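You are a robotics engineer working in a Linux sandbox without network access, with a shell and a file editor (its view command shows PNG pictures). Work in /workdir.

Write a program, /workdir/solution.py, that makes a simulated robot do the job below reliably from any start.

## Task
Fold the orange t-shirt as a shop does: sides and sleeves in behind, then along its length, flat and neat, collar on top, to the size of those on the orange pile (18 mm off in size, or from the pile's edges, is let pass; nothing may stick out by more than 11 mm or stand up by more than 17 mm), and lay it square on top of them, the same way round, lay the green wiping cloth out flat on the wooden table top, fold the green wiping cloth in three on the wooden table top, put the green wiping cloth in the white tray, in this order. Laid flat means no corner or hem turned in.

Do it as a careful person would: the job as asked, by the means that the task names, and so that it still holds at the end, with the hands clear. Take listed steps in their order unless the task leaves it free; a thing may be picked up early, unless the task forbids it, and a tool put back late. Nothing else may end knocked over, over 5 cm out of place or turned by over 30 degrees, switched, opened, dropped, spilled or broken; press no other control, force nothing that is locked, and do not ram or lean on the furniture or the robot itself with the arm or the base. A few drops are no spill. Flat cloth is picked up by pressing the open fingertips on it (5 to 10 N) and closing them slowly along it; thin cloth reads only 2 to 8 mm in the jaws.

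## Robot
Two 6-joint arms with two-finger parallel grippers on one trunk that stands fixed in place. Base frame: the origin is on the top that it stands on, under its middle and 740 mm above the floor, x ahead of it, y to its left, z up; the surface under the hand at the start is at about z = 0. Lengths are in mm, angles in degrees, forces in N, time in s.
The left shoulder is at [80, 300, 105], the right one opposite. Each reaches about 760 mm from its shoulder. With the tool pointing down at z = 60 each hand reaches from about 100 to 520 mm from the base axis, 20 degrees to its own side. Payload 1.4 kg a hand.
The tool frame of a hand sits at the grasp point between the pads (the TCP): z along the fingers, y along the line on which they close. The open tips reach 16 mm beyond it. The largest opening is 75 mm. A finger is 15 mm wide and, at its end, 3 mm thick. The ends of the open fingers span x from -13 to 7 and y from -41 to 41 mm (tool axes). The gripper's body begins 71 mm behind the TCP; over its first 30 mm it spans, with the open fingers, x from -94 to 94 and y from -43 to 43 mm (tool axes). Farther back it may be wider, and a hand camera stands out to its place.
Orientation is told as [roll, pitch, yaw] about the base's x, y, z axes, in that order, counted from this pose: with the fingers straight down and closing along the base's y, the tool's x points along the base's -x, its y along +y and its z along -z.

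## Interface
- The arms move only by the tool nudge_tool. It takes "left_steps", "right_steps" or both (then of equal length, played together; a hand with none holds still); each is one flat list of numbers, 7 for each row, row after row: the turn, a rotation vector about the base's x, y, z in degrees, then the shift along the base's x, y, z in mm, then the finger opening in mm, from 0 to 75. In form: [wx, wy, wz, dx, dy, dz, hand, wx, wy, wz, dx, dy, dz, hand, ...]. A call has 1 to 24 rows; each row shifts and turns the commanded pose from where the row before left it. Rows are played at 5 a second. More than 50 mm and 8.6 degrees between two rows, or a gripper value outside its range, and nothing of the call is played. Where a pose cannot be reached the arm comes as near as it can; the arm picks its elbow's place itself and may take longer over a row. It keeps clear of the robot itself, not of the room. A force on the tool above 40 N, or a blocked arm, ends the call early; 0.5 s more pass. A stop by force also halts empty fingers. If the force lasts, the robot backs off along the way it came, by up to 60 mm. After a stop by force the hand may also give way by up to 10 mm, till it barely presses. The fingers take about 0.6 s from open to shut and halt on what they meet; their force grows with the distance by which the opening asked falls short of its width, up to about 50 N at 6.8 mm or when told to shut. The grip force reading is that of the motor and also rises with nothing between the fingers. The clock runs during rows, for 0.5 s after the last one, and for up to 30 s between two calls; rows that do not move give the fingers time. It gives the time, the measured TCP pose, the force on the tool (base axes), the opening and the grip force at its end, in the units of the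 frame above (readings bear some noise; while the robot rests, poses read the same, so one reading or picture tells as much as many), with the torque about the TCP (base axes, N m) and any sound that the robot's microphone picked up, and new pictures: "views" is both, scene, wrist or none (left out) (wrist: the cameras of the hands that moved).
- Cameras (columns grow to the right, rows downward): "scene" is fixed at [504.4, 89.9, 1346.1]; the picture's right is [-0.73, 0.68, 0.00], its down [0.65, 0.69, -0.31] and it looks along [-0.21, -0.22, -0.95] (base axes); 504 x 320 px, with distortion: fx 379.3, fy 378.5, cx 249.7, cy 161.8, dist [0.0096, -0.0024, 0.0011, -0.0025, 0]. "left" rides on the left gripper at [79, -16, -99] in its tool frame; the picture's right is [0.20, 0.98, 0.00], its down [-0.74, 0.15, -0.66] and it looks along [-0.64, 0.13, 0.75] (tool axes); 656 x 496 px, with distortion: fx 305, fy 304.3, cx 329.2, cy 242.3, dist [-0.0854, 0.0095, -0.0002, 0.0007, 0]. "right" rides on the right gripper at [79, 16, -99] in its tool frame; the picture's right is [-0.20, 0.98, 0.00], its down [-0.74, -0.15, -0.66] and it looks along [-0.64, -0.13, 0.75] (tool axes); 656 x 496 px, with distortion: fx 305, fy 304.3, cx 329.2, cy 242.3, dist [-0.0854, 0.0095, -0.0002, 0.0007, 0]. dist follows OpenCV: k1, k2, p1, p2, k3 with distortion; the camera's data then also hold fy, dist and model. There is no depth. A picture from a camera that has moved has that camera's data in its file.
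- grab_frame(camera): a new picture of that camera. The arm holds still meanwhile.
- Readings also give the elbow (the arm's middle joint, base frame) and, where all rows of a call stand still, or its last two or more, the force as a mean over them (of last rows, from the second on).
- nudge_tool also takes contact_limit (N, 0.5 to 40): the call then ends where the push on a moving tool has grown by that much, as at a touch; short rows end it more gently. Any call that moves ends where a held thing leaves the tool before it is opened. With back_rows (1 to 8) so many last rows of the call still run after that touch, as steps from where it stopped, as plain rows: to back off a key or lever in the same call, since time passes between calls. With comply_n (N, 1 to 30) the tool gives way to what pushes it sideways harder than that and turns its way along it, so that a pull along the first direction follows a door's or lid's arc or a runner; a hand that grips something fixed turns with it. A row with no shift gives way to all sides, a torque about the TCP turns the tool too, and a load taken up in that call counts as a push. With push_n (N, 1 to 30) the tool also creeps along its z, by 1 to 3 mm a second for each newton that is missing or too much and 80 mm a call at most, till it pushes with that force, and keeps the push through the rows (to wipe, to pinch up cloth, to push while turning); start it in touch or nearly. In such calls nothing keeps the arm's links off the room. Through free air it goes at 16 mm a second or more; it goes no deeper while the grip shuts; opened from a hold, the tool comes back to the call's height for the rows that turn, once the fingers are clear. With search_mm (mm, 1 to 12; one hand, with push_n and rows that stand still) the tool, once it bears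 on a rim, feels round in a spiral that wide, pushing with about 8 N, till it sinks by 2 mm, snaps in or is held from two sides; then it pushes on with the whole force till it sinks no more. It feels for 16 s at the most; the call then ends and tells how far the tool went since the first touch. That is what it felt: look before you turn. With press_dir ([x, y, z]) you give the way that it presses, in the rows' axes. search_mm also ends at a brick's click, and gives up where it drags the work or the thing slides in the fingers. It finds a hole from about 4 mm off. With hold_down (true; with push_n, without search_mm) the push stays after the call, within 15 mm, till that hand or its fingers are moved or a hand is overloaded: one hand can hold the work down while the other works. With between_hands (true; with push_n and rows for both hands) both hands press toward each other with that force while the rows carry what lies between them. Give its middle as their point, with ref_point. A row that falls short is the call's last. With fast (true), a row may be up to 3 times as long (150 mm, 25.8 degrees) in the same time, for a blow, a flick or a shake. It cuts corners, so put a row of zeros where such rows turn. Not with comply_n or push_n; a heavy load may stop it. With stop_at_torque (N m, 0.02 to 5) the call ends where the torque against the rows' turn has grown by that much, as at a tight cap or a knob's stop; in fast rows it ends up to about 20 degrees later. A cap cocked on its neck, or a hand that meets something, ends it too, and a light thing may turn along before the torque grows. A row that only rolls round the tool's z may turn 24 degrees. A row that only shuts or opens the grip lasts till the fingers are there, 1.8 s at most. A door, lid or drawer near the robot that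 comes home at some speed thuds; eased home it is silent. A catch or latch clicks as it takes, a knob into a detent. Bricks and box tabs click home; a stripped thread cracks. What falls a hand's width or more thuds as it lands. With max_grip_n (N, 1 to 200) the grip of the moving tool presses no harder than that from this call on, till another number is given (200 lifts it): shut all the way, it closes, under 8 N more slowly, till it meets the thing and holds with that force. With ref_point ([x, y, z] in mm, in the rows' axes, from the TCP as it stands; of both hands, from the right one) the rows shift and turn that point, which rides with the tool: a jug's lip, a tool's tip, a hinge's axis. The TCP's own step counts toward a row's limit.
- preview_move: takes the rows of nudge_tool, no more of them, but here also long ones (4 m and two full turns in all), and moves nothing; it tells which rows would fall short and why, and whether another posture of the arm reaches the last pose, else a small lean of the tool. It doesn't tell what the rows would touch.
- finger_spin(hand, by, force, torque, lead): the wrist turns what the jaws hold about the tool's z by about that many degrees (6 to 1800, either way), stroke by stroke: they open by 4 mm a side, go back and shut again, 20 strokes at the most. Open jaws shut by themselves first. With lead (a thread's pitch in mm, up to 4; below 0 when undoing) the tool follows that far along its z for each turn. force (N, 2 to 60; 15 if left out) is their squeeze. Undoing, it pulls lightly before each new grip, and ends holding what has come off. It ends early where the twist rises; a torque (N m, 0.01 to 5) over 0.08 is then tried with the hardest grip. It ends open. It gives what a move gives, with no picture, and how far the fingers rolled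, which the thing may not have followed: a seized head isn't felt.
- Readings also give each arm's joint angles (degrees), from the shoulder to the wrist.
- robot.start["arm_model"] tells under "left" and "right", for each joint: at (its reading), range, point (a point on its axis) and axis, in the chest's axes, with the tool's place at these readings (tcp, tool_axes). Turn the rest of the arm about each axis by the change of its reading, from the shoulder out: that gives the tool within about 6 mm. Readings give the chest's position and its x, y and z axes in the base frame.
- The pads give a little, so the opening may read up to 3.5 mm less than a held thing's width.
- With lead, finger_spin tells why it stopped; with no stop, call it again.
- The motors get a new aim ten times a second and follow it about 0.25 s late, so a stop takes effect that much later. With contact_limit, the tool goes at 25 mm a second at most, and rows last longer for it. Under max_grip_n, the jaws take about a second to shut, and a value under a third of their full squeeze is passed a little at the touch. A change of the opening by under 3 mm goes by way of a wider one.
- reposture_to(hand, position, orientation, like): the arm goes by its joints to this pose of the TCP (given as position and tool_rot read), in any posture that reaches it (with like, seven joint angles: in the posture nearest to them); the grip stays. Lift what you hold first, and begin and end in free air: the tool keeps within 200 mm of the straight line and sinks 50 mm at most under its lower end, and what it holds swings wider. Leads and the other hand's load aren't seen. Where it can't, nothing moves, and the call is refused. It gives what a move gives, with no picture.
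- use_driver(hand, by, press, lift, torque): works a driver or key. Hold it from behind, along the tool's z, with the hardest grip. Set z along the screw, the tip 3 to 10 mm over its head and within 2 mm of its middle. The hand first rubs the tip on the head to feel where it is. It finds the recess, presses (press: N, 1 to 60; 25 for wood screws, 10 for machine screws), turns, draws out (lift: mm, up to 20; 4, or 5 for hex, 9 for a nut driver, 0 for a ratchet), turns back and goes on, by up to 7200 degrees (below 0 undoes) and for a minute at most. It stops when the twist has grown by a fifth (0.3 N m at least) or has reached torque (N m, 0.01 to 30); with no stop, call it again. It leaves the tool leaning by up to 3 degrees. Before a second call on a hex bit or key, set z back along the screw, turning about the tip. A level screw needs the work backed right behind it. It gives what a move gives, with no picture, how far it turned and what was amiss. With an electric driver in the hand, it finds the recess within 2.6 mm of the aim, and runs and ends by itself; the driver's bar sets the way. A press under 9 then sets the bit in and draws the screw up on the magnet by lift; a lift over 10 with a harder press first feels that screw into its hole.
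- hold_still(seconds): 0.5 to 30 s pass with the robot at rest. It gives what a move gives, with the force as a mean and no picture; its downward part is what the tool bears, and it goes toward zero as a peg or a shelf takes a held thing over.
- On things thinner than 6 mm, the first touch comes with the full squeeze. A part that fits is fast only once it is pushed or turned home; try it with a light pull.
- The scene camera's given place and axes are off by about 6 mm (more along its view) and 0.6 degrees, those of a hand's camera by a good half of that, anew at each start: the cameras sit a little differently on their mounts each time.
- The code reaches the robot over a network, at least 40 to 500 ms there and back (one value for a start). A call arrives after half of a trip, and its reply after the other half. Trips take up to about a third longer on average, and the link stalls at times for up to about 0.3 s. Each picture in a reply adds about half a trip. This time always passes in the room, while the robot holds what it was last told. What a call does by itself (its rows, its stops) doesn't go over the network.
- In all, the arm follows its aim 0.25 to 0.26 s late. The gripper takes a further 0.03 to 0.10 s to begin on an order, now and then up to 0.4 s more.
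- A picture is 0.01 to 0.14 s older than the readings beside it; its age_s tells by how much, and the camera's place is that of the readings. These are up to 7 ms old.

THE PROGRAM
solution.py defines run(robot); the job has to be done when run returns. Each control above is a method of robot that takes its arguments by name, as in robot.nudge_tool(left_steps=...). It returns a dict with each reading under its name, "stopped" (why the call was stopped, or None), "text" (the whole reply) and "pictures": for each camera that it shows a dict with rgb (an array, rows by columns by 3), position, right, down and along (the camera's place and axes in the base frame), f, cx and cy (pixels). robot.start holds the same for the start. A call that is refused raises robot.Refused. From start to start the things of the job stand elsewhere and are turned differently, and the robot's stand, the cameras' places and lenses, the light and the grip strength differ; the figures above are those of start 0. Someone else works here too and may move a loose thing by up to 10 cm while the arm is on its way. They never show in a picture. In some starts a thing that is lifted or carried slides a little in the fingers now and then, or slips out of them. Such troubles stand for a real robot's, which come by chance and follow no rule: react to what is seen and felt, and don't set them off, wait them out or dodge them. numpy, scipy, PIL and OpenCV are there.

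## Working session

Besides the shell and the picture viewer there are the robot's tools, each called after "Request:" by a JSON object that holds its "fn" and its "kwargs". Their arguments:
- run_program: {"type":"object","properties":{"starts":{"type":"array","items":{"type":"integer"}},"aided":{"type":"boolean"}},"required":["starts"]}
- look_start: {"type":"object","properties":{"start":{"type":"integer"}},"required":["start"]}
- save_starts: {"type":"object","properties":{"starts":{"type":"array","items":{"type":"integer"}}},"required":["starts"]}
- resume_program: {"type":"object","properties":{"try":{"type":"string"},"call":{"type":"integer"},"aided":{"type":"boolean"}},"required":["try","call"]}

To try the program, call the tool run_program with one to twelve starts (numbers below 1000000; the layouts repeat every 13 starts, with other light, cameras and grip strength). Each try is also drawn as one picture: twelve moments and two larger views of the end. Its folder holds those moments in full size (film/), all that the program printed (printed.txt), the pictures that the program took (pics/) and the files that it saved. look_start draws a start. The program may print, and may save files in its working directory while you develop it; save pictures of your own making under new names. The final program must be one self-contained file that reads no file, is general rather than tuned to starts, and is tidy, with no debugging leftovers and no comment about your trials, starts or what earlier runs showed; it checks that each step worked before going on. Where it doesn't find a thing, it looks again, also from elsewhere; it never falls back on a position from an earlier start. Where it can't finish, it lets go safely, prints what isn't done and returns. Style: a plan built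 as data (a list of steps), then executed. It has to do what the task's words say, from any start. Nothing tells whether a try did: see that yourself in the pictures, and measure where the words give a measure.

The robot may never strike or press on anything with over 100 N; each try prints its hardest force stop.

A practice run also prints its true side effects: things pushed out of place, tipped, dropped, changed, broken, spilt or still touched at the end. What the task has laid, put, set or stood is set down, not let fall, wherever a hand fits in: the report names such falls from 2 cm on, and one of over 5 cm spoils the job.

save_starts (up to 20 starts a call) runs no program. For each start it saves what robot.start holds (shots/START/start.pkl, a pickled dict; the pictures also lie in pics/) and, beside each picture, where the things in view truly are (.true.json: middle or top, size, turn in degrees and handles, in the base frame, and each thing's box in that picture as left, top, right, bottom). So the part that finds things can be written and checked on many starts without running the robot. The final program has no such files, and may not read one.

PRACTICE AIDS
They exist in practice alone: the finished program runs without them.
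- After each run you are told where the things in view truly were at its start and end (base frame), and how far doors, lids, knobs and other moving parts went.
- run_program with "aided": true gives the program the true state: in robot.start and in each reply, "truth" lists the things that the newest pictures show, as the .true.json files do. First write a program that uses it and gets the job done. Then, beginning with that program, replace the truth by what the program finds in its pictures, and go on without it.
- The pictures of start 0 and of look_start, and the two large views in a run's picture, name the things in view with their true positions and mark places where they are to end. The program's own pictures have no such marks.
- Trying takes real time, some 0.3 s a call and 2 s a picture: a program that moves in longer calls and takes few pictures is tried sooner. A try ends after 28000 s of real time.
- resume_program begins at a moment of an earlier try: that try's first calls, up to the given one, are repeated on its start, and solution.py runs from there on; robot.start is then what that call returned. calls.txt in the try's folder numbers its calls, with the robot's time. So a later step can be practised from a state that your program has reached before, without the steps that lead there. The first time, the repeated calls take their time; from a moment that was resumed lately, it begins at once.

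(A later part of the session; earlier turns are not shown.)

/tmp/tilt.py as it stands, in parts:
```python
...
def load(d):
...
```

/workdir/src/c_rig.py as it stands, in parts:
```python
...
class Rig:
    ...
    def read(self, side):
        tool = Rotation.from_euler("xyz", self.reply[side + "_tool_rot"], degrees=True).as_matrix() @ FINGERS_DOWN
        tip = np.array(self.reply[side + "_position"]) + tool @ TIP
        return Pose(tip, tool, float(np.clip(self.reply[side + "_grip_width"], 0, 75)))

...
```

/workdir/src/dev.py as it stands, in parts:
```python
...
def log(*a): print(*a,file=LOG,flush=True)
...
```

```bash
cd /workdir; cat src/g_green.py; cat src/dev.py src/e13.py
```

```text
# --------------------------------------------------------- the green cloth

CLOTH_LONG, CLOTH_SHORT = 378.0, 247.0
CLOTH_AREA = CLOTH_LONG * CLOTH_SHORT
MAT = Frame((385.0, -258.0), 18.0)
MAT_NEAR = -187.0
TRAY_OUTLINE = ((90, 155), (-90, 155))
TRAY_RIM = 25.0
G = dict(inset=18.0, bite=14.0, outside=24.0, force=7.0, lead=2.5, thickness=1.5, scoop=6.0, drop=20.0, opening=40.0, slide=0.0,
         spin=0.5, roll=45.0, fold_drop=18.0)


class Tip:
    """A convex point of an outline; `square` says from 0 to 1 how much it looks like one of the cloth's own corners."""

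    def __init__(self, xy, normal, angle=90.0, square=1.0):
        self.xy, self.normal, self.angle, self.square = xy, normal, angle, square


def tips_of(patch):
    ring = ndimage.gaussian_filter1d(patch.outline, 1.2, axis=0, mode="wrap")
    run = np.r_[0, np.cumsum(np.linalg.norm(np.diff(ring, axis=0), axis=1))]

    def at(offset):
        return np.column_stack([np.interp(run + offset, run, ring[:, k], period=run[-1] + 2) for k in (0, 1)])

    def angle(a, b):
        return np.degrees(np.arccos(np.clip((a * b).sum(1) / np.linalg.norm(a, axis=1) / np.linalg.norm(b, axis=1), -1, 1)))

    near, wide = angle(at(22) - ring, at(-22) - ring), angle(at(50) - at(10), at(-50) - at(-10))
    sharp = np.where(patch.distance((at(22) + at(-22)) / 2) < 0, near, 180)
    middle = (at(40) + at(-40)) / 2
    tips = []
    for k in np.nonzero((sharp < 145) & (sharp == ndimage.minimum_filter1d(sharp, 25, mode="wrap")))[0]:
        square = math.exp(-(max(wide[k] - 92, 0) / 20) ** 2 - (max(85 - wide[k], 0) / 50) ** 2 - (max(near[k] - 106, 0) / 10) ** 2)
        tips.append(Tip(ring[k], heading_of(ring[k] - middle[k]), near[k], square))
    return tips


def green_in(picture):
    found = picture.patches("green", CLOTH_Z, 4000)
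    return found[0] if found else None


def find_green(rig, job):
    """Looks at the green cloth with the right arm swung away from it."""
    def parking():
        return PARKED_AHEAD if job.green_at is None or job.green_at[1] < -470 else PARKED

    for _ in range(2):
        used = parking()
        cloth = seek(rig, green_in, "the green cloth", used)
        job.green_at = cloth.centre
        if parking() is used:
            break
    return cloth


def tip_grips(rig, side, tip, layers=1):
    """The pinches on a tip that the arm can make, as (cost, grip, the arm's skeleton), cheapest first."""
    arm, found = rig.arms[side], []
    start = tip.xy - G["inset"] * along(tip.normal)
    radial = arm.outward(start)
    if side == "left" and np.linalg.norm(start - rig.arms["right"].base[:2]) < 150:
        return found
    for heading in radial + np.arange(-112.5, 113, 7.5):
        skew = wrap(heading + 90 - tip.normal, 180)
        grip = Grip(start, tip.normal + skew, G["bite"] + 3 * (layers - 1), wrap(heading), at_tip(tip.xy, tip.normal, G["inset"]),
                    G["outside"], G["thickness"] * layers, G["scoop"] + 2 * layers, force=G["force"], lead=G["lead"])
        jaws = rig.offsets.to_arm(side, grip.jaws)
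        if abs(skew) > 50 or np.linalg.norm(jaws - arm.base[:2]) < 140 + 50 * max(math.cos(math.radians(heading - radial)), 0):
            continue
        tool, room = pinching_tool(rig, side, grip, [0])
        if room > 5:
            cost = abs(skew) + 0.9 * math.degrees(math.acos(min(-tool[2, 2], 1))) + 0.1 * abs(heading - radial)
            found.append((cost, grip, rig.skeleton(side, Pose(at_height(jaws, 20), tool))))
    return sorted(found, key=lambda choice: choice[0])


def pair_grips(choices):
    """The cheapest of both hands' choices that keep the arms apart; None if there are none."""
    for left, right in sorted(((a, b) for a in choices["left"] for b in choices["right"]), key=lambda pair: pair[0][0] + pair[1][0]):
        if spatial.distance.cdist(left[2], right[2]).min() > 118:
            return {"left": left[1], "right": right[1]}
    return None


def edge_worth(cloth, left, right):
    """How much the line between two tips looks like a short, free edge of the cloth, which the hands can take from there."""
    line = Frame(right.xy, heading_of(left.xy - right.xy))
    span, across = np.linalg.norm(left.xy - right.xy), line.local(cloth.outline)[:, 1]
    slant = wrap(line.heading - 90 - MAT.heading)
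    if not (-110 < slant < 85 and -50 < span - CLOTH_SHORT < 18):
        return -math.inf
    overhang, hollow = min(across.max(), -across.min()), cloth.distance(np.linspace(left.xy, right.xy, 9)[3:]).max()
    return left.square + right.square + math.exp(-((span - CLOTH_SHORT + 8) / 25) ** 2) - overhang / 50 - hollow / 50 - abs(slant) / 400


def short_edge(rig, cloth):
    """Grips on the two tips that most likely end a short edge; None if no pair is promising."""
    tips = tips_of(cloth)
    pairs = sorted(((edge_worth(cloth, a, b), a, b) for a in tips for b in tips if a is not b), key=lambda pair: -pair[0])
    for worth, *ends in pairs[:4]:
        if worth > 1.0:
            grips = pair_grips({side: tip_grips(rig, side, tip, 1 + (tip.square < 0.3)) for side, tip in zip(SIDES, ends)})
            log("pair", ends[0].xy, ends[1].xy, round(worth, 2), bool(grips))  #dev
            if grips:
                return grips
    return None


def next_corner(rig, cloth, held):
    """A grip for the right hand on the corner that shares a short edge with the one in the left hand."""
    def misfit(tip):
        return abs(np.linalg.norm(tip.xy - held.jaws) - (CLOTH_SHORT - 25))

    left = [(0, held, rig.skeleton("left", rig.aim["left"]))]
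    log("wings", held.jaws, [(t.xy.round().tolist(), round(np.linalg.norm(t.xy - held.jaws)), round(t.angle), round(t.square, 2)) for t in tips_of(cloth)])  #dev
    for tip in sorted((tip for tip in tips_of(cloth) if misfit(tip) < 45), key=lambda tip: misfit(tip) / 40 + tip.angle / 50 - tip.square):
        grips = pair_grips({"left": left, "right": tip_grips(rig, "right", tip, 1 + (tip.square < 0.3))})
        if grips:
            return grips["right"]
    raise Setback("the green cloth shows no corner next to the one in the hand")


def lay_by_two(rig, grips):
    """Lifts the cloth between both hands, draws it taut, and lays it out along the mat toward its far end."""
    starts = {side: rig.aim[side].tip[:2] for side in SIDES}
    across, centre = starts["left"] - starts["right"], (starts["left"] + starts["right"]) / 2
    slant, width = wrap(heading_of(across) - 90 - MAT.heading), np.linalg.norm(across)
    spins = {}
    for side, sign in HANDED.items():
        grip, arm = grips[side], rig.arms[side]
        radial = arm.outward(MAT.place(150, 140 * sign))
        grip.heading = arm.outward(starts[side]) + wrap(grip.heading - arm.outward(starts[side]))
        wish = grip.heading - slant + wrap(MAT.heading + 60 * sign + 15 - grip.normal + slant)
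        spins[side] = np.clip(wish, radial - 85, radial + 85) - grip.heading

    def poses(centre, z, width, share=1.0):
        frame, goals = Frame(centre, MAT.heading + slant * (1 - share)), {}
        for side, sign in HANDED.items():
            tool = held_tool(side, frame.heading, grips[side].heading + spins[side] * share - frame.heading, 10 * share)
            goals[side] = rig.tilted(side, frame.place(0, sign * width / 2), z, tool, 0)
        return goals

    def follow(rows, speed):
        carry(rig, {side: [row[side] for row in rows] for side in SIDES}, speed=speed)

    def course(width):
        """How far the cloth hangs down from hands that far apart, and where they begin and end to lay it."""
        depth = float(np.interp(width, (255, 295), (CLOTH_LONG - 15, CLOTH_SHORT - 15)))
        return depth, *(rig.offsets.to_arm("right", MAT.place(u, 114 - width / 2)) for u in (-178, depth - 138))

    depth, first, last = course(width)
    follow([poses(centre + (first - centre) * ease(t), 25 + depth * min(1, 1.4 * t) ** 0.8, width, ease(t))
            for t in np.linspace(0, 1, 9)[1:]], 300)
    for _ in range(10):
        width += 14
        follow([poses(course(width)[1], depth + 25, width)], 150)
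        reached = np.linalg.norm(rig.read("left").tip - rig.read("right").tip)
        log("taut", round(width), round(reached))  #dev
        if width - reached > 20 or reached > 420:
            break
    width = reached + 6
    depth, first, last = course(width)
    floor = G["drop"] + rig.contact("left", last)
    follow([poses(first + (last - first) * t, floor + (depth + 12 - floor) * (1 - t), width) for t in np.linspace(0, 1, 11)], 240)
    for side, grip in grips.items():
        grip.heading, grip.normal = grip.heading + spins[side], grip.normal + spins[side]
        grip.edge = rig.read(side).tip[:2] + rig.offsets.at(side, last)[0] + grip.bite * along(grip.normal)


def trail(rig, grip):
    """The right hand hangs the cloth from its grip and trails it over the table. Gives the cloth, its tail end and their length."""
    length = math.hypot(CLOTH_LONG, CLOTH_SHORT)
    first, last = np.array([315.0, 0.0]), np.array([335.0, -505.0])
    carry(rig, {"right": [rig.pose("right", grip.pose.tip[:2], 120, grip.heading, 0)]}, speed=300)
    stop = rig.travel({"right": rig.pose("right", (grip.pose.tip[:2] + [420, -220]) / 2, length - 60, None, 0)})
    stop = stop or rig.travel({"right": rig.pose("right", first, length - 20, None, 0)})
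    check(stop is None, stop)
    carry(rig, {"right": [rig.pose("right", first + (last - first) * t, 16 + (length - 36) * (1 - t) ** 1.1, None, 0)
                          for t in np.linspace(0, 1, 9)[1:]]}, speed=300)
    grip.heading = rig.arms["right"].outward(last)
    grip.normal = grip.heading - 90
    kite = green_in(rig.look("scene"))
    check(kite is not None, "the trailed cloth is not in sight")
    head = rig.read("right").tip[:2] + rig.offsets.at("right", last)[0]
    end = kite.outline[np.argmax(np.linalg.norm(kite.outline - head, axis=1))]
    behind = kite.points[np.linalg.norm(kite.points - end, axis=1) < 55].mean(axis=0)
    log("tail", end, round(np.linalg.norm(end - head)))  #dev
    return kite, Tip(end, heading_of(end - behind)), np.linalg.norm(end - head)


def take_heap(rig, cloth):
    """The right hand takes the sharpest tip of a heap, or else its middle."""
    choices = [(tip, *options[0]) for tip in tips_of(cloth) if tip.xy[1] > -700
               for options in [tip_grips(rig, "right", tip, 3)] if options]
    if choices:
        grip = min(choices, key=lambda c: c[0].angle - 0.25 * np.linalg.norm(c[0].xy - cloth.centre) + 0.1 * c[1])[2]
        close_on(rig, cloth, {"right": grip}, False)
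        if rig.read("right").opening > HELD:
            return grip
        let_go(rig, {"right": grip.normal}, 22, 8)
    middle = cloth.points[np.argmin(cloth.distance(cloth.points))]
    heading = rig.arms["right"].outward(middle)
    grip = Grip(middle, heading + 90, 25, heading, lambda points: None, outside=25, thickness=0, force=G["force"], lead=G["lead"])
    pinch(rig, cloth, {"right": grip}, False)
    return grip


def take_tail(rig, side, kite, tail):
    options = tip_grips(rig, side, tail, 3)
    check(options, "the green cloth's tail is out of reach")
    pinch(rig, kite, {side: options[0][1]}, False)
    return options[0][1]


def open_up(rig, cloth):
    """Gets hold of the ends of a short edge.

    The tail of the trailed cloth is a corner; trailed from there, its tail is the opposite corner. Laid out from both of
    these, the cloth shows its other two.
    """
    grip = take_heap(rig, cloth)
    for enough in (398, 385, 0):
        kite, tail, length = trail(rig, grip)
        if length > enough:
            break
        let_go(rig, {"right": -90})
        grip = take_tail(rig, "right", kite, tail)
    held = take_tail(rig, "left", kite, tail)
    lay_by_two(rig, {"left": held, "right": grip})
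    let_go(rig, {"right": -90}, 40, 10)
    rig.park({"right": PARKED["right"]})
    cloth = green_in(rig.look("scene"))
    check(cloth is not None, "the green cloth is not in sight")
    grip = next_corner(rig, cloth, held)
    pinch(rig, cloth, {"right": grip}, False)
    return {"left": held, "right": grip}


def draw_near(rig, job):
    """Both hands press on the near end of the laid cloth and draw it toward the robot, which unrolls its far corners."""
    cloth = find_green(rig, job)
    frame, length, width = box_frame(cloth, MAT.heading)
    u, v = MAT.local(frame.place(-length / 2, 0))
    log("draw near", round(u), round(v), round(frame.heading), round(length), round(width), round(cloth.area / CLOTH_AREA, 2))  #dev
    if u > MAT_NEAR + 20 and cloth.area > 0.85 * CLOTH_AREA and length > width + 60:
        most = 0.35 * (u - MAT_NEAR)
        goal = Frame(MAT.place(MAT_NEAR, v - np.clip(v, -most, most)), frame.heading + np.clip(MAT.heading - frame.heading, -5, 5))
        slide(rig, {side: [frame.place(42 - length / 2, sign * (width / 2 - 38)), goal.place(42, sign * (width / 2 - 38))]
                    for side, sign in HANDED.items()})


def lay_flat(rig, job):
    """Hangs the cloth from the corners of a short edge and draws it out on the mat."""
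    cloth = find_green(rig, job)
    log("green", cloth.centre, round(cloth.area / CLOTH_AREA, 2), [(t.xy.round().tolist(), round(t.angle), round(t.square, 2)) for t in tips_of(cloth)])  #dev
    grips = short_edge(rig, cloth) if cloth.area > 0.42 * CLOTH_AREA else None
    job.green_at = MAT.origin
    if grips:
        pinch(rig, cloth, grips, False)
    lay_by_two(rig, grips or open_up(rig, cloth))
    let_go(rig, {side: MAT.heading + 45 * sign for side, sign in HANDED.items()}, G["opening"], G["slide"])
    draw_near(rig, job)


def lies_in_thirds(rig, job, thirds):
    """Whether the cloth lies on the mat as an oblong of its full width and so many thirds of its length, with whole corners."""
    cloth = find_green(rig, job)
    frame, length, width = box_frame(cloth, MAT.heading)
    gaps = cloth.distance([frame.place(u * length / 2, v * width / 2) for u in (-1, 1) for v in (-1, 1)])
    near, aside = MAT.local(frame.place(-length / 2, 0))
    log("thirds", thirds, round(near), round(aside), round(frame.heading), round(length), round(width), round(cloth.area / length / width, 3), gaps)  #dev
    slack = 11 if thirds == 3 else 22
    return (abs(length - CLOTH_LONG * thirds / 3) < slack + 8 and abs(width - CLOTH_SHORT) < slack + 4 and gaps.max() < slack
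            and cloth.area > (1 - slack / 200) * length * width
            and near > MAT_NEAR - 35 and abs(aside) < 70 and abs(frame.heading - MAT.heading) < 25)


def fold_third(rig, job, thirds):
    """Folds a third of the cloth's length over from its near end; so many thirds lie open before."""
    cloth = find_green(rig, job)
    frame, length, width = box_frame(cloth, MAT.heading)
    choices = {}
    for side, sign in HANDED.items():
        diagonal = frame.heading + 135 * sign
        choices[side] = tip_grips(rig, side, Tip(cloth.outermost(diagonal), diagonal), 4 - thirds)
    grips = pair_grips(choices)
    check(grips, "the corners of the green cloth are out of reach")
    pinch(rig, cloth, grips)
    line = frame.place(length / thirds - length / 2 - 2, 0)
    shift = np.clip(MAT_NEAR - MAT.local(frame.place(-length / 2, 0))[0], -140, 0) * frame.axes[0]

    def pose(side, t):
        grip = grips[side]
        flap, radial = (line - grip.jaws) @ frame.axes[0], rig.arms[side].outward(line)
        heading = radial + wrap(grip.heading - radial)
        spin = np.clip(heading - 2 * G["spin"] * wrap(grip.normal - frame.heading - 180), radial - 105, radial + 105) - heading
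        tool = held_tool(side, frame.heading, heading - frame.heading + spin * ease(t), 10 * t)
        tool = turn(at_height(frame.axes[1], 0), G["roll"] * min(1, 1.5 * ease(t))) @ tool
        xy = grip.pose.tip[:2] + shift + (2 * flap - 6) * ease(t) * frame.axes[0]
        return rig.tilted(side, xy, rig.contact(side, xy) + 8 + (G["fold_drop"] - 8) * t + 0.7 * flap * math.sin(math.pi * t), tool, 0)

    carry(rig, {side: [pose(side, t) for t in np.linspace(0, 1, 12)] for side in SIDES}, speed=150)
    settle(rig, {side: pose(side, 1) for side in SIDES})
    let_go(rig, dict.fromkeys(SIDES, frame.heading), 24, 45)
    [wrist(rig, s, "ffreed") for s in SIDES]  #dev


def find_tray(rig):
    tray, xy = Block("white", TRAY_OUTLINE, 0.0, TRAY_RIM), TABLE.points()
    within = (xy[..., 0] > 90) & (xy[..., 1] < 440) & (np.linalg.norm(xy - rig.arms["left"].base[:2], axis=2) < 600)

    def tray_in(picture):
        white = picture.mapped(picture.score["white"] > 0, 20)
        if tray.search(white & within, picture.mapped(picture.wood, 20) & ~white, np.arange(-44, 45, 4)) < 0.35:
            return None
        align(tray, [Sighting(picture, "white")])
        return tray

    return seek(rig, tray_in, "the tray")


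def into_tray(rig, job):
    """Both hands lift the folded cloth by its near edge and draw it out in the tray."""
    def tool(side, heading):
        return tool_axes(heading - 90 * HANDED[side], 18, -25 * HANDED[side])

    job.tray, cloth = find_tray(rig), find_green(rig, job)
    frame, length, _ = box_frame(cloth, MAT.heading)
    grips = {}
    for side, sign in HANDED.items():
        edge = on_edge(frame.place(-length / 2, sign * 72), frame.heading + 180)(cloth.outline)
        check(edge is not None, "the green cloth has no straight edge to take it by")
        grips[side] = Grip(edge, frame.heading + 180, 24, frame.heading - 90 * sign, outside=10, thickness=5, lean=18,
                           force=G["force"], lead=G["lead"])
    berth = Berth(job.tray, 4.0, TRAY_RIM, tool, (0.0, -4.0))
    berth.survey(rig, 35, 72)
    pinch(rig, cloth, grips)
    hand_over(rig, grips, frame, length, berth, 6, 14)
    let_go(rig, dict.fromkeys(SIDES, job.tray.frame.heading), 26, 14)
    inspect_tray(rig, job)  #dev


def is_in_tray(rig, job):
    """Whether the green cloth lies wholly inside the tray's rim, about as large as when it was folded."""
    if job.tray is None:
        return False
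    cloth = seek(rig, green_in, "the green cloth", PARKED_RIGHT)
    beyond = (np.abs(job.tray.frame.local(cloth.outline)) - [job.tray.length / 2, job.tray.width / 2]).max()
    log("beyond the tray", round(beyond), round(3 * cloth.area / CLOTH_AREA, 2))  #dev
    return beyond < 8 and cloth.area < 0.45 * CLOTH_AREA


# ---- development helpers
import pickle, time, os
from PIL import Image
class Spy:
    def __init__(self, robot):
        self._r=robot; self.start=robot.start; self.Refused=robot.Refused; self.log=[]; self.rig=None; self.t0=time.time(); self.n=0
    def __getattr__(self,name):
        f=getattr(self._r,name)
        def g(**kw):
            t=time.time(); r=f(**kw); self.n+=1
            e={k:v for k,v in r.items() if k not in ('pictures',)}
            e['name']=name; e['kw']=kw; e['wall']=time.time()-t; e['n']=self.n
            e['pictures']={c:{k:v for k,v in p.items() if k!='rgb'} for c,p in r.get('pictures',{}).items()}
            if self.rig: e['aim']={s:(p.tip.copy(),p.tool.copy(),p.opening) for s,p in self.rig.aim.items()}
            self.log.append(e); pickle.dump(self.log,open('log.pkl','wb'))
            return r
        return g
LOG=open('log.txt','a')
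def log(*a): print(*a,file=LOG,flush=True)
def begin(robot):
    np.set_printoptions(precision=1,suppress=True,linewidth=200)
    spy=Spy(robot); rig=Rig(spy); spy.rig=rig
    if robot.start['clock']>0:
        for s in SIDES:
            if robot.start[s+'_gripper_force']>10: rig.aim[s].opening=0.0
    return rig
def show(rig,tag,sides=SIDES):
    out=f"{rig.robot.n:3d} {tag:8s} t={rig.reply['clock']:.1f}"
    for s in sides:
        m=rig.read(s); a=rig.aim[s]
        out+=f" |{s[0]} {m.tip} err{m.tip-a.tip} rot{turn_between(a.tool,m.tool)} F{np.array(rig.reply[s+'_force'])} w{rig.reply[s+'_grip_width']}"
    log(out,rig.reply['stopped'] or '',*[l for l in rig.reply['text'].splitlines() if 'out of reach' in l])
def truth(rig,name='orange t-shirt'):
    for t in rig.reply.get('truth',[]):
        if t['name']==name: return t
TOP=Grid((-50,760),(450,-760)[::-1],1.5)
def snap(rig,tag,cam='scene',z=2):
    return rig.look(cam)
def save_top(rig,c,tag,z=2):
    Image.fromarray(TOP.draw(c,c.rgb,z,cv2.INTER_CUBIC)).save(f'top_{rig.robot.n:03d}_{tag}.png')

def which(robot):
    import glob
    p=robot.start['pictures']['scene']['position']
    return int(min(CAMS,key=lambda k:np.linalg.norm(np.array(CAMS[k])-p)))
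CAMS={0: [504.4, 89.9, 1346.1], 1: [657.8, 113.0, 1298.2], 2: [538.9, 39.7, 1346.7], 3: [221.1, 33.4, 1367.3], 4: [371.0, 203.2, 1333.9], 5: [231.8, 300.6, 1301.3], 6: [-83.5, 68.6, 1317.0], 7: [182.2, 162.7, 1345.7], 8: [295.8, 113.9, 1351.2], 9: [238.7, -38.4, 1376.9], 10: [242.8, -23.6, 1384.8], 11: [586.4, 89.8, 1326.5], 12: [473.3, -31.8, 1370.1], 13: [461.3, 89.8, 1353.7], 14: [414.0, 115.2, 1352.2], 15: [185.5, 184.8, 1338.6], 16: [258.2, -22.1, 1375.0], 17: [376.7, 205.4, 1329.9], 18: [323.6, 127.8, 1357.2], 19: [261.7, 149.4, 1353.6], 20: [201.1, 102.3, 1362.0], 21: [164.5, 70.5, 1359.2], 22: [216.5, 106.3, 1353.1], 23: [347.6, 185.0, 1341.0], 24: [416.5, 158.6, 1342.9], 25: [482.9, 178.9, 1326.6], 26: [125.7, 239.5, 1317.8], 27: [359.0, 260.8, 1313.8], 28: [257.8, 142.1, 1353.8], 29: [18.8, 227.9, 1297.1], 30: [507.2, 139.2, 1332.9], 31: [293.5, 139.6, 1355.1], 32: [393.2, 206.7, 1331.2], 33: [217.7, 83.1, 1367.0], 34: [246.1, 135.0, 1347.4], 35: [255.8, 132.2, 1347.1], 36: [252.5, 170.5, 1347.2], 37: [257.2, -9.7, 1384.2], 38: [331.2, 185.3, 1342.0], 39: [373.1, 159.1, 1347.9]}

def wrist(rig,side,tag):
    c=rig.look(side); Image.fromarray(c.rgb).save(f'w_{rig.robot.n:03d}_{tag}.png'); return c
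def report(rig,c):
    save_top(rig,c,'s',3)
    for name in (['orange t-shirt'] if PHASE[0]=='shirt' else ['green wiping cloth']):
        T=truth(rig,name)
        if T: log('TRUTH',rig.robot.n,rig.reply['clock'],{k:v for k,v in T.items() if k in('centre','top_z','own_corners','neck','lies_open')})
PHASE=['shirt']; SEE=False
def inspect_pile(rig,job):
    F=job.pile.frame; [wrist(rig,s,'freed') for s in SIDES]
    rig.park({'right':-40})
    rig.travel({'left':rig.pose('left',F.place(-60,0),230,None,75,lean=30)}); c=wrist(rig,'left','piletop')
    rig.travel({'left':rig.pose('left',F.place(-170,60),100,None,75,lean=30)})
    rig.travel({'left':Pose(at_height(F.place(-130,30),120),tool_axes(-10,55),75)}); wrist(rig,'left','pilenear')
    rig.travel({'right':rig.pose('right',F.place(-40,-200),120,60,75)})
    rig.travel({'right':rig.tilted('right',F.place(-20,-170),30,tool_axes(70,30),75)}); wrist(rig,'right','pileside')
    rig.travel({'right':rig.pose('right',F.place(-60,-250),120,40,75)})
def inspect_tray(rig,job):
    rig.park({'right':-40}); rig.travel({'left':rig.pose('left',job.tray.frame.place(30,0),170,-10,75,lean=20)}); wrist(rig,'left','tray')
def profile(P,F,us=(40,100,170,250,330,410,465)):
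    return [[int(round(side_of(P,F,u,sg))) for u in us] for sg in (1,-1)]
def clearance(p): return (p.tcp+HULL@p.tool.T)[:,2].min()
def dump(rig):
    s='right'; A=rig.pose(s,(420,-250),3,0,60)
    rig.travel({s:A.shifted(30*UP)}); rig.move({s:[rig.pressing(s,A,6),rig.pressing(s,A.shifted(.1*UP,0),6)]},grip_speed=80)
    rig.travel({s:rig.pose(s,(560,-250),380,None,0)}); rig.travel({s:rig.pose(s,(800,-290),230,None,0)}); rig.move({s:[rig.aim[s].shifted(UP,60)]},grip_speed=200)
    rig.travel({s:rig.pose(s,(500,-300),200,None,60)})

def vary(plan,name,**kw):
    return [s._replace(act=partial(s.act,**kw)) if getattr(s.act,'func',s.act).__name__==name else s for s in plan]
def run(robot):
    global SEE
    rig=begin(robot); n=which(robot); job=Job()
    V={0:dict(angle=45,spin=(-45,20)),1:dict(angle=60,spin=(-30,0)),2:dict(angle=85,inset=18,bite=14),3:dict(angle=45,spin=(0,0)),4:dict(angle=60,spin=(0,-20),tilt=25),
       5:dict(angle=85,inset=22,bite=12,spin=(20,0),thickness=11),6:dict(angle=25,spin=(-45,20)),7:dict(angle=60,bite=8,spin=(-30,0),drop=10),8:dict(angle=45,bite=20,spin=(-45,0),drag=25),
       9:dict(angle=70,thickness=5,scoop=12,lead=0,spin=(-20,0)),10:dict(angle=45,bite=8,inset=18,spin=(-20,0),release=(45,10)),11:dict(angle=60,thickness=12,scoop=28,spin=(-30,10),drop=24,release=(24,40))}
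    plan=vary(PLAN,'stack',**V[n%12]); log('VARIANT',V[n%12])
    left=execute(plan[:6],rig,job); log('LEFT',[s.aim for s in left]); put_down(rig)
    if left and not job.stacked: dump(rig)
    PHASE[0]='green'; plan[6]=plan[6]._replace(tries=4)
    left=execute([s._replace(tries=min(s.tries,4 if k==0 else 2)) for k,s in enumerate(plan[6:])],rig,job); log('LEFT',[s.aim for s in left]); put_down(rig); rig.park()
```

```bash
cd /workdir; cat /tmp/r2.py; cat /tmp/hull.py; cat tools/build.sh; sed -n 1,200p tools/mock.py
```

```text
import pickle,numpy as np
S={}
for f in 'a_kin b_cam c_rig d_see e_hand f_shirt'.split(): exec(open(f'/workdir/src/{f}.py').read())
np.set_printoptions(precision=1,suppress=True,linewidth=200)
class R: start=pickle.load(open('/workdir/shots/0/start.pkl','rb'))
rig=Rig(R)
L={0:(554,129,-7),2:(573,213,3),4:(566,133,4),5:(556,151,14),7:(574,187,4),10:(552,226,7),8:(500,212,1)}
for n,p in L.items():
    B=Block('orange',PILE_OUTLINE,6,33); B.pose=np.array(p,float); rig.obstacles={B:65}
    out=[]
    for spin,tilt in [(30,0),(15,0),(0,0),(-20,0),(-45,0),(0,30),(30,30),(30,60),(0,60)]:
        xy=B.frame.place(103,-84); P=rig.tilted('right',xy,57+rig.contact('right',xy),held_tool('right',p[2],spin,tilt))
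        q,m=rig.arms['right'].solve(P.tip,P.tool)
        out.append(f"{spin},{tilt}: z{P.tip[2]:.0f} L{np.degrees(np.arccos(-P.tool[2,2])):.0f} j6{q[5]:.0f} m{m:.0f}")
    print(n,round(np.linalg.norm(xy-[60,-300])),' | '.join(out))
import pickle,glob,numpy as np,json
for f in 'a_kin b_cam c_rig'.split(): exec(open(f'/workdir/src/{f}.py').read())
from PIL import Image
out=[]
for d in sorted(glob.glob('/workdir/runs/01[3-8]_start*')):
    try: L=pickle.load(open(d+'/log.pkl','rb'))
    except Exception: continue
    for e in L:
        for c,p in e['pictures'].items():
            if c=='scene': continue
            o='left' if c=='right' else 'right'
            R=Rotation.from_euler('xyz',e[o+'_tool_rot'],degrees=True).as_matrix()@FINGERS_DOWN; t=np.array(e[o+'_position'])
            cam=Camera(dict(p,rgb=np.zeros((2,2,3)))); mid=t+R@[-40,0,-85]; px=cam.project(mid[None])[0]
            dist=np.linalg.norm(mid-cam.position); side=abs(unit(mid-cam.position)@R[:,1])
            if 70<px[0]<590 and 50<px[1]<330 and dist<520: out.append((side/dist**.3,d,e['n'],c,round(dist),round(side,2),px.round(),p,t,R))
out.sort(key=lambda a:-a[0]); print(len(out))
ims=[]
for a in out[:60:10]:
    print(a[1:7]); fs=glob.glob(f'{a[1]}/w_{a[2]:03d}_*.png')
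    if not fs:
        k=sum(1 for e in pickle.load(open(a[1]+'/log.pkl','rb')) if e['pictures'] and e['n']<=a[2]); fs=glob.glob(f'{a[1]}/pics/{k:03d}_*.png')
    im=np.array(Image.open(fs[0]).convert('RGB')); cam=Camera(dict(a[7],rgb=im))
    for x,col in ((-94,(255,0,0)),(-42,(0,255,0)),(16,(0,0,255)),(94,(255,255,0))):
        for y in (-43,43):
            for z in (-71,-101): cv2.circle(im,tuple(cam.project((a[8]+a[9]@[x,y,z])[None])[0].astype(int).tolist()),3,col,-1)
    ims.append(im)
while len(ims)<6: ims.append(ims[0]*0)
Image.fromarray(np.vstack([np.hstack(ims[:3]),np.hstack(ims[3:6])])).save('/workdir/v/a.png')
#!/bin/bash
# usage: build.sh files...  (concatenates src parts into solution.py)
cd /workdir/src; cat "$@" > ../solution.py; python3 -m py_compile ../solution.py && echo built; rm -rf ../__pycache__; date
"""kinematic mock: python3 tools/mock.py START ; cloth states are scripted by step name"""
import sys,os,pickle,json,numpy as np,cv2,time
os.makedirs('/tmp/mock',exist_ok=True); os.chdir('/tmp/mock'); os.system('rm -f /tmp/mock/*')
S={}; exec(open('/workdir/solution.py').read(),S); globals().update({k:v for k,v in S.items() if not k.startswith('__')})
n=int(sys.argv[1]); start=pickle.load(open(f'/workdir/shots/{n}/start.pkl','rb')); TT=json.load(open(f'/workdir/shots/{n}/pics/000_scene.true.json'))['things']
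T={t['name']:t for t in sorted(TT,key=lambda t:t.get('centre',[0,0,0])[2])}
HALF=np.array([(3,0),(0,30),(-11,60),(1,82),(11,113),(37,170),(88,257),(106,278),(203,222),(197,184),(484,182)],float)
mir=lambda h:np.vstack([h,h[::-1]*[1,-1]]); put=lambda F,p:F.origin+np.array(p,float)@F.axes
neck=np.array(T['orange t-shirt']['neck'][:2]); F0=Frame(neck,0)
STRIP=np.array([(3,0),(-11,60),(8,100),(484,102)],float); box=lambda a,b:[(-a/2,-b/2),(-a/2,b/2),(a/2,b/2),(a/2,-b/2)]
P=T['folded orange t-shirt']; PF=Frame(P['centre'][:2],P['yaw']-90); W=T['white tray']; WF=Frame(W['centre'][:2],W['yaw'])
gc=np.array(T['green wiping cloth']['centre'][:2])
class World:
    shirt=put(F0,mir(HALF)); green=gc+np.array([(-125,10),(-40,70),(50,60),(85,-35),(20,-105),(-35,-65)]); F=F0; gz=3; sz=3; k=0
w=World()
def render(cam):
    c=Camera(cam); im=np.zeros(c.rgb.shape,np.uint8); im[:]=(170,140,100)
    def poly(p,z,col,z0=None):
        p=np.vstack([np.linspace(a,b,12) for a,b in zip(p,np.roll(p,-1,0))])
        q=c.project(np.column_stack([p,np.full(len(p),z)]))
        if z0 is not None: q=np.vstack([q,c.project(np.column_stack([p,np.full(len(p),z0)]))])
        q=q[q[:,0]>-5000]
        if len(q)>2:
            q=(q*16).astype(np.int32); cv2.fillPoly(im,[cv2.convexHull(q) if z0 is not None else q],col,shift=4)
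    poly(put(WF,box(310,180)),25,(190,188,182),0); poly(put(PF,mir(np.array(PILE_OUTLINE,float))),33,(180,90,35),6)
    if w.shirt is not None: poly(w.shirt,w.sz,(200,112,58))
    poly(w.green,w.gz,(50,110,75)); return dict(cam,rgb=cv2.GaussianBlur(im,(0,0),.7))
class Robot:
    class Refused(Exception): pass
    def __init__(s):
        s.start=start; s.r={k:v for k,v in start.items() if k!='pictures'}; s.r['stopped']=None; s.r['text']=''
        s.arm={d:Arm(d,start) for d in SIDES}; s.tcp={d:np.array(start[d+'_position']) for d in SIDES}; s.w={d:75 for d in SIDES}
        s.R={d:Rotation.from_euler('xyz',start[d+'_tool_rot'],degrees=True).as_matrix()@FINGERS_DOWN for d in SIDES}; s.worst={}
    def slack(s):
        v=s.tcp['left']+s.R['left']@TIP-s.tcp['right']-s.R['right']@TIP; lim=400 if where('open_up') else 205
        return unit(v)*max(np.linalg.norm(v)-lim,0) if where('lay_by_two') and max(s.w.values())<1 and s.tcp['right'][2]>150 else 0
    def out(s):
        for d in SIDES:
            tcp=s.tcp[d].copy(); tcp[2]+=max(0,2-(tcp+s.R[d]@TIP)[2])
            s.r[d+'_position']=tcp+(s.slack() if d=='right' else 0); s.r[d+'_tool_rot']=Rotation.from_matrix(s.R[d]@FINGERS_DOWN).as_euler('xyz',degrees=True); s.r[d+'_grip_width']=max(s.w[d],3.5)
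        return dict(s.r)
    def nudge_tool(s,left_steps=None,right_steps=None,fast=False,**kw):
        st={d:np.reshape(v,(-1,7)) for d,v in (('left',left_steps),('right',right_steps)) if v}; N=len(next(iter(st.values()))); assert N<=24; msg={}
        was=getattr(s,'pin',False)
        for k in range(N):
            for d,t in st.items():
                r=t[k]; f=3 if fast else 1; assert np.linalg.norm(r[:3])<=8.6*f and np.linalg.norm(r[3:6])<=50*f,(d,k,r)
                s.tcp[d]=s.tcp[d]+r[3:6]; s.R[d]=Rotation.from_rotvec(r[:3],degrees=True).as_matrix()@s.R[d]; s.w[d]=r[6]
                p=Pose(s.tcp[d]+s.R[d]@TIP,s.R[d]); q,m=s.arm[d].solve(p.tip,p.tool)
                if m<.5 or abs(q[5])>118: msg['limit'+d]=(q.round(),round(m))
                if clearance(p)<12: msg['low'+d]=round(clearance(p))
                pts=p.tcp+HULL@p.tool.T; ins=(np.abs(PF.local(pts[:,:2]))<[125,110]).all(1)
                if ins.any() and pts[ins,2].min()<(72 if w.shirt is None else 45): msg['pile'+d]=round(pts[ins,2].min())
            if pts[:,1].max()>440: msg['wall']=round(pts[:,1].max())
            class G: arms=s.arm
            g=spatial.distance.cdist(*[Rig.skeleton(G,d,Pose(s.tcp[d]+s.R[d]@TIP,s.R[d])) for d in SIDES]).min()
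            if g<118: msg['gap']=min(round(g),msg.get('gap',999))
        if msg: S['log']('   !!',msg)
        s.r['clock']+=N*.2+.7
        script(s)
        return s.out()
    def reposture_to(s,**kw): return s.out()
    def grab_frame(s,camera):
        cam=dict(start['pictures'][camera]); r=s.out()
        if camera in SIDES:
            g=1 if camera=='right' else -1; R=s.R[camera]
            cam['position']=r[camera+'_position']+R@[79,16*g,-99]; cam['right']=R@[-0.2028*g,0.9792,0]; cam['down']=R@[-0.7390,-0.1531*g,-0.6561]; cam['along']=R@[-0.6425,-0.1331*g,0.7547]
        r['pictures']={camera:render(cam)}; return r
def where(name):
    f=sys._getframe()
    while f:
        if f.f_code.co_name==name: return f.f_locals
        f=f.f_back
def script(r):
    L=where('fold_side')
    if L and where('carry'): w.shirt=put(F0,np.vstack([STRIP,(HALF if L['sign']>0 else STRIP)[::-1]*[1,-1]]))
    L=where('swing_strip')
    if L: G=L['goal']; w.F=Frame(G.place(11,0),G.heading); w.shirt=put(w.F,mir(STRIP)); w.sz=9
    if where('fold_length') and where('let_go'): w.shirt=put(Frame(w.F.place(365,0),w.F.heading),box(244,212)); w.sz=13
    if where('turn_round') and where('carry'): w.shirt=put(Frame((452,min(-172,P['centre'][1]-297)),11),box(244,212))
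    if where('stack') and where('let_go'): w.shirt=put(PF,box(244,212)); w.sz=54
    if where('dump'): w.shirt=None
    if where('trail') and where('carry') and r.tcp['right'][2]<50:
        w.green=np.array([(335,-505),(270,-290),(320,-150 if w.k==0 else -90),(390,-270)]); w.k+=1
    if where('lay_by_two') and r.tcp['right'][2]<60:
        w.green=put(MAT,[(-113,-20),(94,130),(110,-90),(94,-300),(-113,-150),(-70,-85)]) if where('open_up') else put(Frame(MAT.place(51,0),18),box(375,245))
    if where('draw_near') and where('slide'): w.green=put(MAT,box(376,246))
    L=where('fold_third')
    if L and where('let_go'): w.green=put(Frame(MAT.place(66,0),18),box(252,245)) if L['thirds']==3 else put(Frame(MAT.place(0,0),18),box(128,245))
    if where('into_tray') and where('let_go'): w.green=put(WF,box(245,128))
r=Robot(); t=time.process_time(); S['run'](r); print('clock',r.r['clock'],'cpu',time.process_time()-t)
```

```bash
cd /workdir; python3 - <<'E'
s=open('/tmp/hull.py').read()
s=s.replace("    for e in L:\n        for c,p in e['pictures'].items():","    last=None\n    for e0 in L:\n        if 'left_position' in e0: last=e0\n        if last is None: continue\n        e=dict(last); e['n']=e0['n']; e['pictures']=e0['pictures']\n        for c,p in e['pictures'].items():")
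open('/tmp/hull.py','w').write(s)
E
python3 /tmp/hull.py; ls runs/018_start2/pics | head -20
```

```text
29
('/workdir/runs/016_start6', 77, 'left', 330, np.float64(0.92), array([396., 327.]))
000_left.json
000_left.png
000_right.json
000_right.png
000_scene.json
000_scene.png
002_scene.json
002_scene.png
004_right.json
004_right.png
007_right.json
007_right.png
010_right.json
010_right.png
014_scene.json
014_scene.png
016_scene.json
016_scene.png
022_right.json
022_right.pngTraceback (most recent call last):
  File "/tmp/hull.py", line 26, in <module>
    im=np.array(Image.open(fs[0]).convert('RGB')); cam=Camera(dict(a[7],rgb=im))
                           ~~^^^
IndexError: list index out of range
```

```bash
cd /workdir; python3 - <<'E'
s=open('/tmp/hull.py').read()
s=s.replace("""k=sum(1 for e in pickle.load(open(a[1]+'/log.pkl','rb')) if e['pictures'] and e['n']<=a[2]); fs=glob.glob(f'{a[1]}/pics/{k:03d}_*.png')""","""fs=glob.glob(f'{a[1]}/pics/{a[2]:03d}_*.png')""").replace("out[:60:10]","out[:29:5]")
open('/tmp/hull.py','w').write(s)
E
python3 /tmp/hull.py
```

```text
29
('/workdir/runs/016_start6', 77, 'left', 330, np.float64(0.92), array([396., 327.]))Traceback (most recent call last):
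  File "/tmp/hull.py", line 26, in <module>
    im=np.array(Image.open(fs[0]).convert('RGB')); cam=Camera(dict(a[7],rgb=im))
                           ~~^^^
IndexError: list index out of range
```

View /workdir/v/a.png

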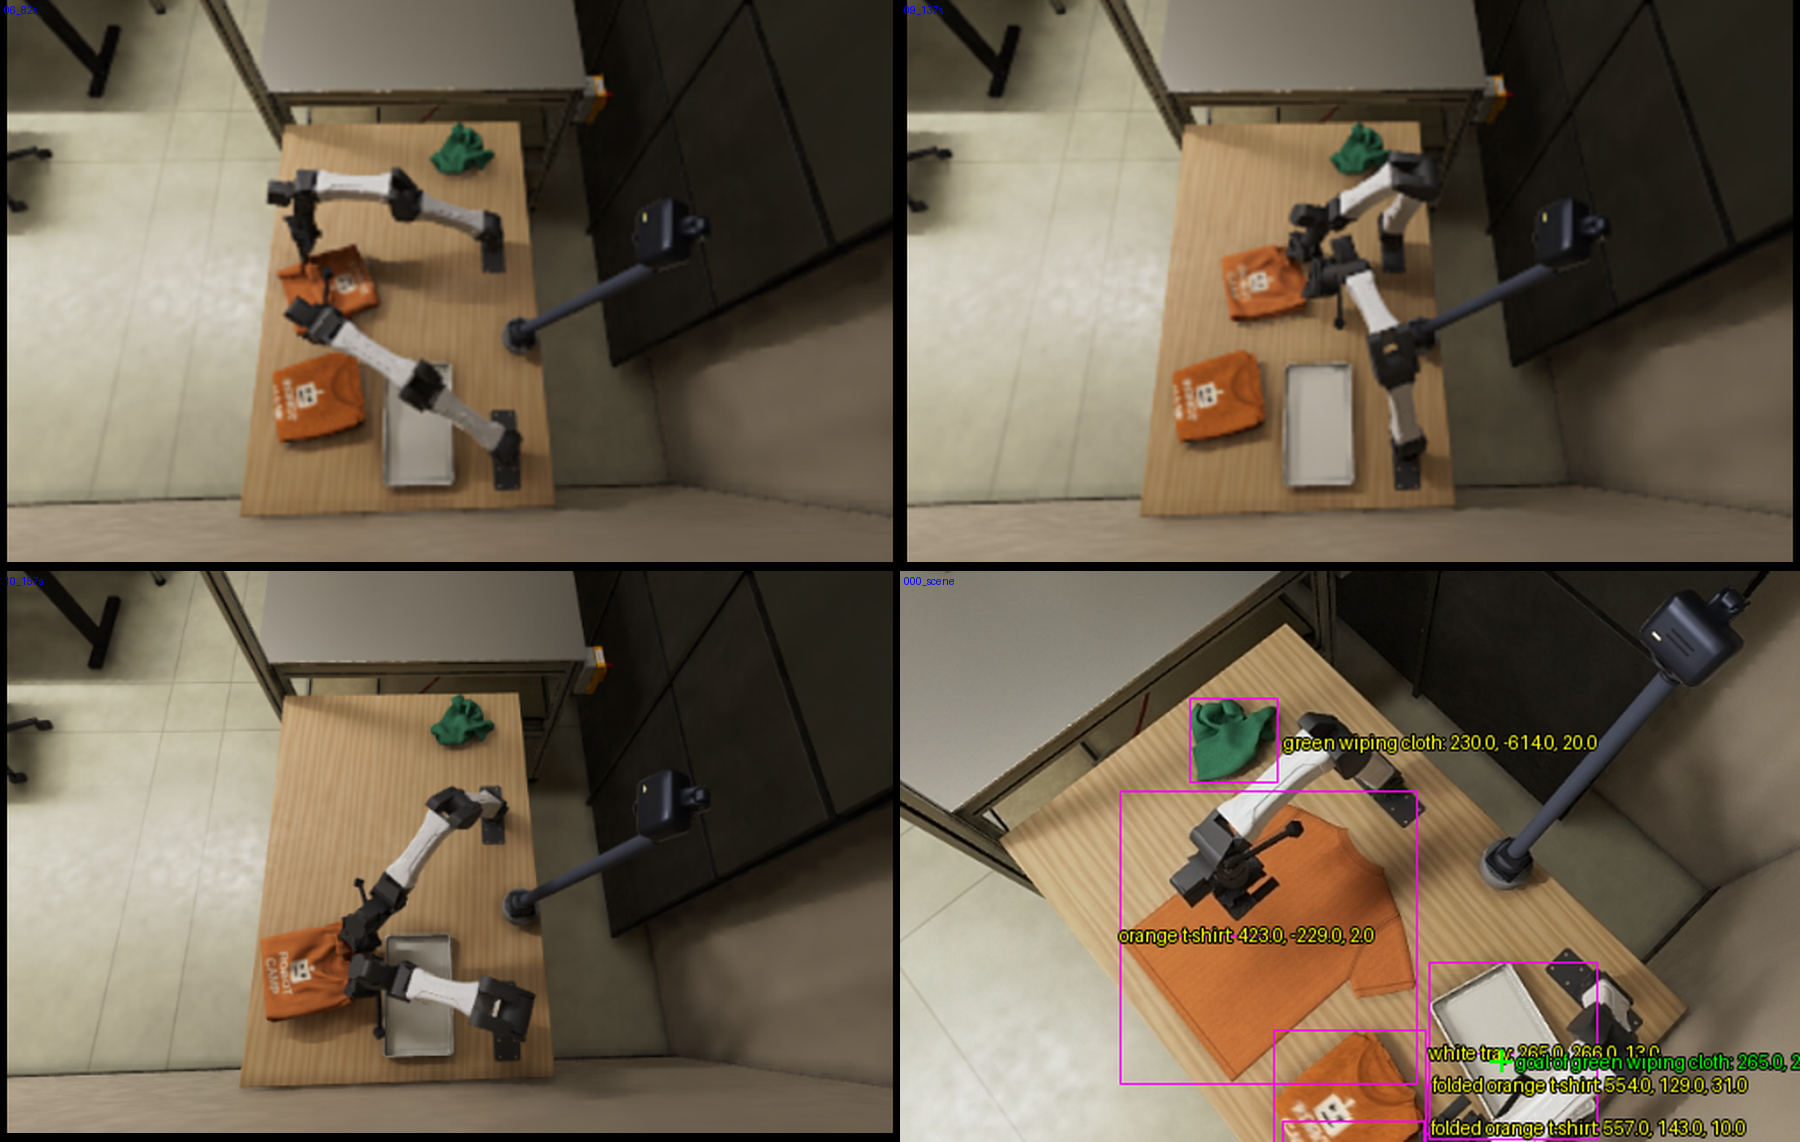

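```bash
cd /workdir; ls runs/016_start6 | head -60 | tr '\n' ' '; echo; ls runs/016_start6/pics | tr '\n' ' '; python3 - <<'E'
import pickle
L=pickle.load(open('/workdir/runs/016_start6/log.pkl','rb'))
print([(e['n'],list(e['pictures'])) for e in L if e['pictures']])
E
```

```text
calls.txt film film.png log.pkl log.txt pics printed.txt solution.py top_002_s.png top_014_s.png top_027_s.png top_041_s.png top_055_hang.png top_063_s.png top_095_hang.png top_103_s.png top_116_s.png top_130_s.png top_141_hang.png top_149_s.png top_166_hang.png top_174_s.png top_187_s.png top_201_s.png top_215_hang.png top_223_s.png top_236_s.png top_250_s.png top_264_hang.png top_272_s.png w_019_press.png w_021_shut.png w_033_press.png w_035_shut.png w_046_press.png w_048_shut.png w_056_hang.png w_057_hang.png w_059_laid.png w_060_laid.png w_069_press.png w_070_press.png w_072_shut.png w_073_shut.png w_080_press.png w_082_shut.png w_096_hang.png w_097_hang.png w_099_laid.png w_100_laid.png w_108_press.png w_110_shut.png w_122_press.png w_124_shut.png w_135_press.png w_137_shut.png w_142_hang.png w_143_hang.png w_145_laid.png w_146_laid.png 
000_left.json 000_left.png 000_right.json 000_right.png 000_scene.json 000_scene.png 002_scene.json 002_scene.png 004_left.json 004_left.png 005_right.json 005_right.png 017_scene.json 017_scene.png 019_right.json 019_right.png 023_right.json 023_right.png 025_right.json 025_right.png 033_scene.json 033_scene.png 036_right.json 036_right.png 040_right.json 040_right.png 042_right.json 042_right.png 050_scene.json 050_scene.png 052_left.json 052_left.png 056_left.json 056_left.png 058_left.json 058_left.png 067_scene.json 067_scene.png 068_left.json 068_left.png 069_right.json 069_right.png 071_left.json 071_left.png 072_right.json 072_right.png 076_scene.json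 076_scene.png 078_left.json 078_left.png 079_right.json 079_right.png 083_left.json 083_left.png 084_right.json 084_right.png 086_left.json 086_left.png 087_right.json 087_right.png 092_left.json 092_left.png 096_left.json 096_left.png 098_left.json 098_left.png 113_scene.json 113_scene.png 114_left.json 114_left.png 115_right.json 115_right.png 117_left.json 117_left.png 118_right.json 118_right.png 122_scene.json 122_scene.png 124_right.json 124_right.png 127_right.json 127_right.png 129_right.json 129_right.png 137_scene.json 137_scene.png 140_right.json 140_right.png 143_right.json 143_right.png 146_right.json 146_right.png 153_scene.json 153_scene.png 155_left.json 155_left.png 158_left.json 158_left.png 160_left.json 160_left.png 165_scene.json 165_scene.png 166_left.json 166_left.png 167_right.json 167_right.png 169_left.json 169_left.png 170_right.json 170_right.png 173_scene.json 173_scene.png 175_left.json 175_left.png 176_right.json 176_right.png 179_left.json 179_left.png 180_right.json 180_right.png 182_left.json 182_left.png 183_right.json 183_right.png 191_scene.json 191_scene.png 192_left.json 192_left.png 193_right.json 193_right.png 195_left.json 195_left.png 196_right.json 196_right.png 200_scene.json 200_scene.png 202_right.json 202_right.png 205_right.json 205_right.png 207_right.json 207_right.png 214_scene.json 214_scene.png 217_right.json 217_right.png 220_right.json 220_right.png 222_right.json 222_right.png 229_scene.json 229_scene.png 231_left.json 231_left.png 234_left.json 234_left.png 236_left.json 236_left.png 244_scene.json 244_scene.png 245_left.json 245_left.png 246_right.json 246_right.png 248_left.json 248_left.png 249_right.json 249_right.png 252_scene.json 252_scene.png 254_right.json 254_right.png 257_right.json 257_right.png 259_right.json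 259_right.png 266_scene.json 266_scene.png 269_right.json 269_right.png 272_right.json 272_right.png 274_right.json 274_right.png 281_scene.json 281_scene.png 283_left.json 283_left.png 286_left.json 286_left.png 288_left.json 288_left.png 295_scene.json 295_scene.png 296_left.json 296_left.png 297_right.json 297_right.png 299_left.json 299_left.png 300_right.json 300_right.png 303_scene.json 303_scene.png [(2, ['scene']), (4, ['left']), (5, ['right']), (14, ['scene']), (16, ['right']), (19, ['right']), (21, ['right']), (27, ['scene']), (30, ['right']), (33, ['right']), (35, ['right']), (41, ['scene']), (43, ['left']), (46, ['left']), (48, ['left']), (55, ['scene']), (56, ['left']), (57, ['right']), (59, ['left']), (60, ['right']), (63, ['scene']), (65, ['left']), (66, ['right']), (69, ['left']), (70, ['right']), (72, ['left']), (73, ['right']), (77, ['left']), (80, ['left']), (82, ['left']), (95, ['scene']), (96, ['left']), (97, ['right']), (99, ['left']), (100, ['right']), (103, ['scene']), (105, ['right']), (108, ['right']), (110, ['right']), (116, ['scene']), (119, ['right']), (122, ['right']), (124, ['right']), (130, ['scene']), (132, ['left']), (135, ['left']), (137, ['left']), (141, ['scene']), (142, ['left']), (143, ['right']), (145, ['left']), (146, ['right']), (149, ['scene']), (151, ['left']), (152, ['right']), (155, ['left']), (156, ['right']), (158, ['left']), (159, ['right']), (166, ['scene']), (167, ['left']), (168, ['right']), (170, ['left']), (171, ['right']), (174, ['scene']), (176, ['right']), (179, ['right']), (181, ['right']), (187, ['scene']), (190, ['right']), (193, ['right']), (195, ['right']), (201, ['scene']), (203, ['left']), (206, ['left']), (208, ['left']), (215, ['scene']), (216, ['left']), (217, ['right']), (219, ['left']), (220, ['right']),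 (223, ['scene']), (225, ['right']), (228, ['right']), (230, ['right']), (236, ['scene']), (239, ['right']), (242, ['right']), (244, ['right']), (250, ['scene']), (252, ['left']), (255, ['left']), (257, ['left']), (264, ['scene']), (265, ['left']), (266, ['right']), (268, ['left']), (269, ['right']), (272, ['scene'])]
```

```bash
cd /workdir; python3 - <<'E'
s=open('/tmp/hull.py').read()
s=s.replace("""fs=glob.glob(f'{a[1]}/pics/{a[2]:03d}_*.png')""","""k=sum(1 for e in pickle.load(open(a[1]+'/log.pkl','rb')) if e['pictures'] and e['n']<=a[2]); fs=[sorted(glob.glob(f'{a[1]}/pics/*.png'))[2+k]]""")
open('/tmp/hull.py','w').write(s)
E
python3 /tmp/hull.py
```

```text
29
('/workdir/runs/016_start6', 77, 'left', 330, np.float64(0.92), array([396., 327.]))
('/workdir/runs/016_start9', 181, 'left', 253, np.float64(0.66), array([104.,  88.]))
('/workdir/runs/013_start4', 83, 'left', 377, np.float64(0.53), array([341., 318.]))
('/workdir/runs/018_start9', 203, 'left', 341, np.float64(0.49), array([444., 288.]))
('/workdir/runs/013_start10', 100, 'right', 359, np.float64(0.47), array([588., 119.]))
('/workdir/runs/016_start5', 118, 'left', 319, np.float64(0.19), array([126., 328.]))
```

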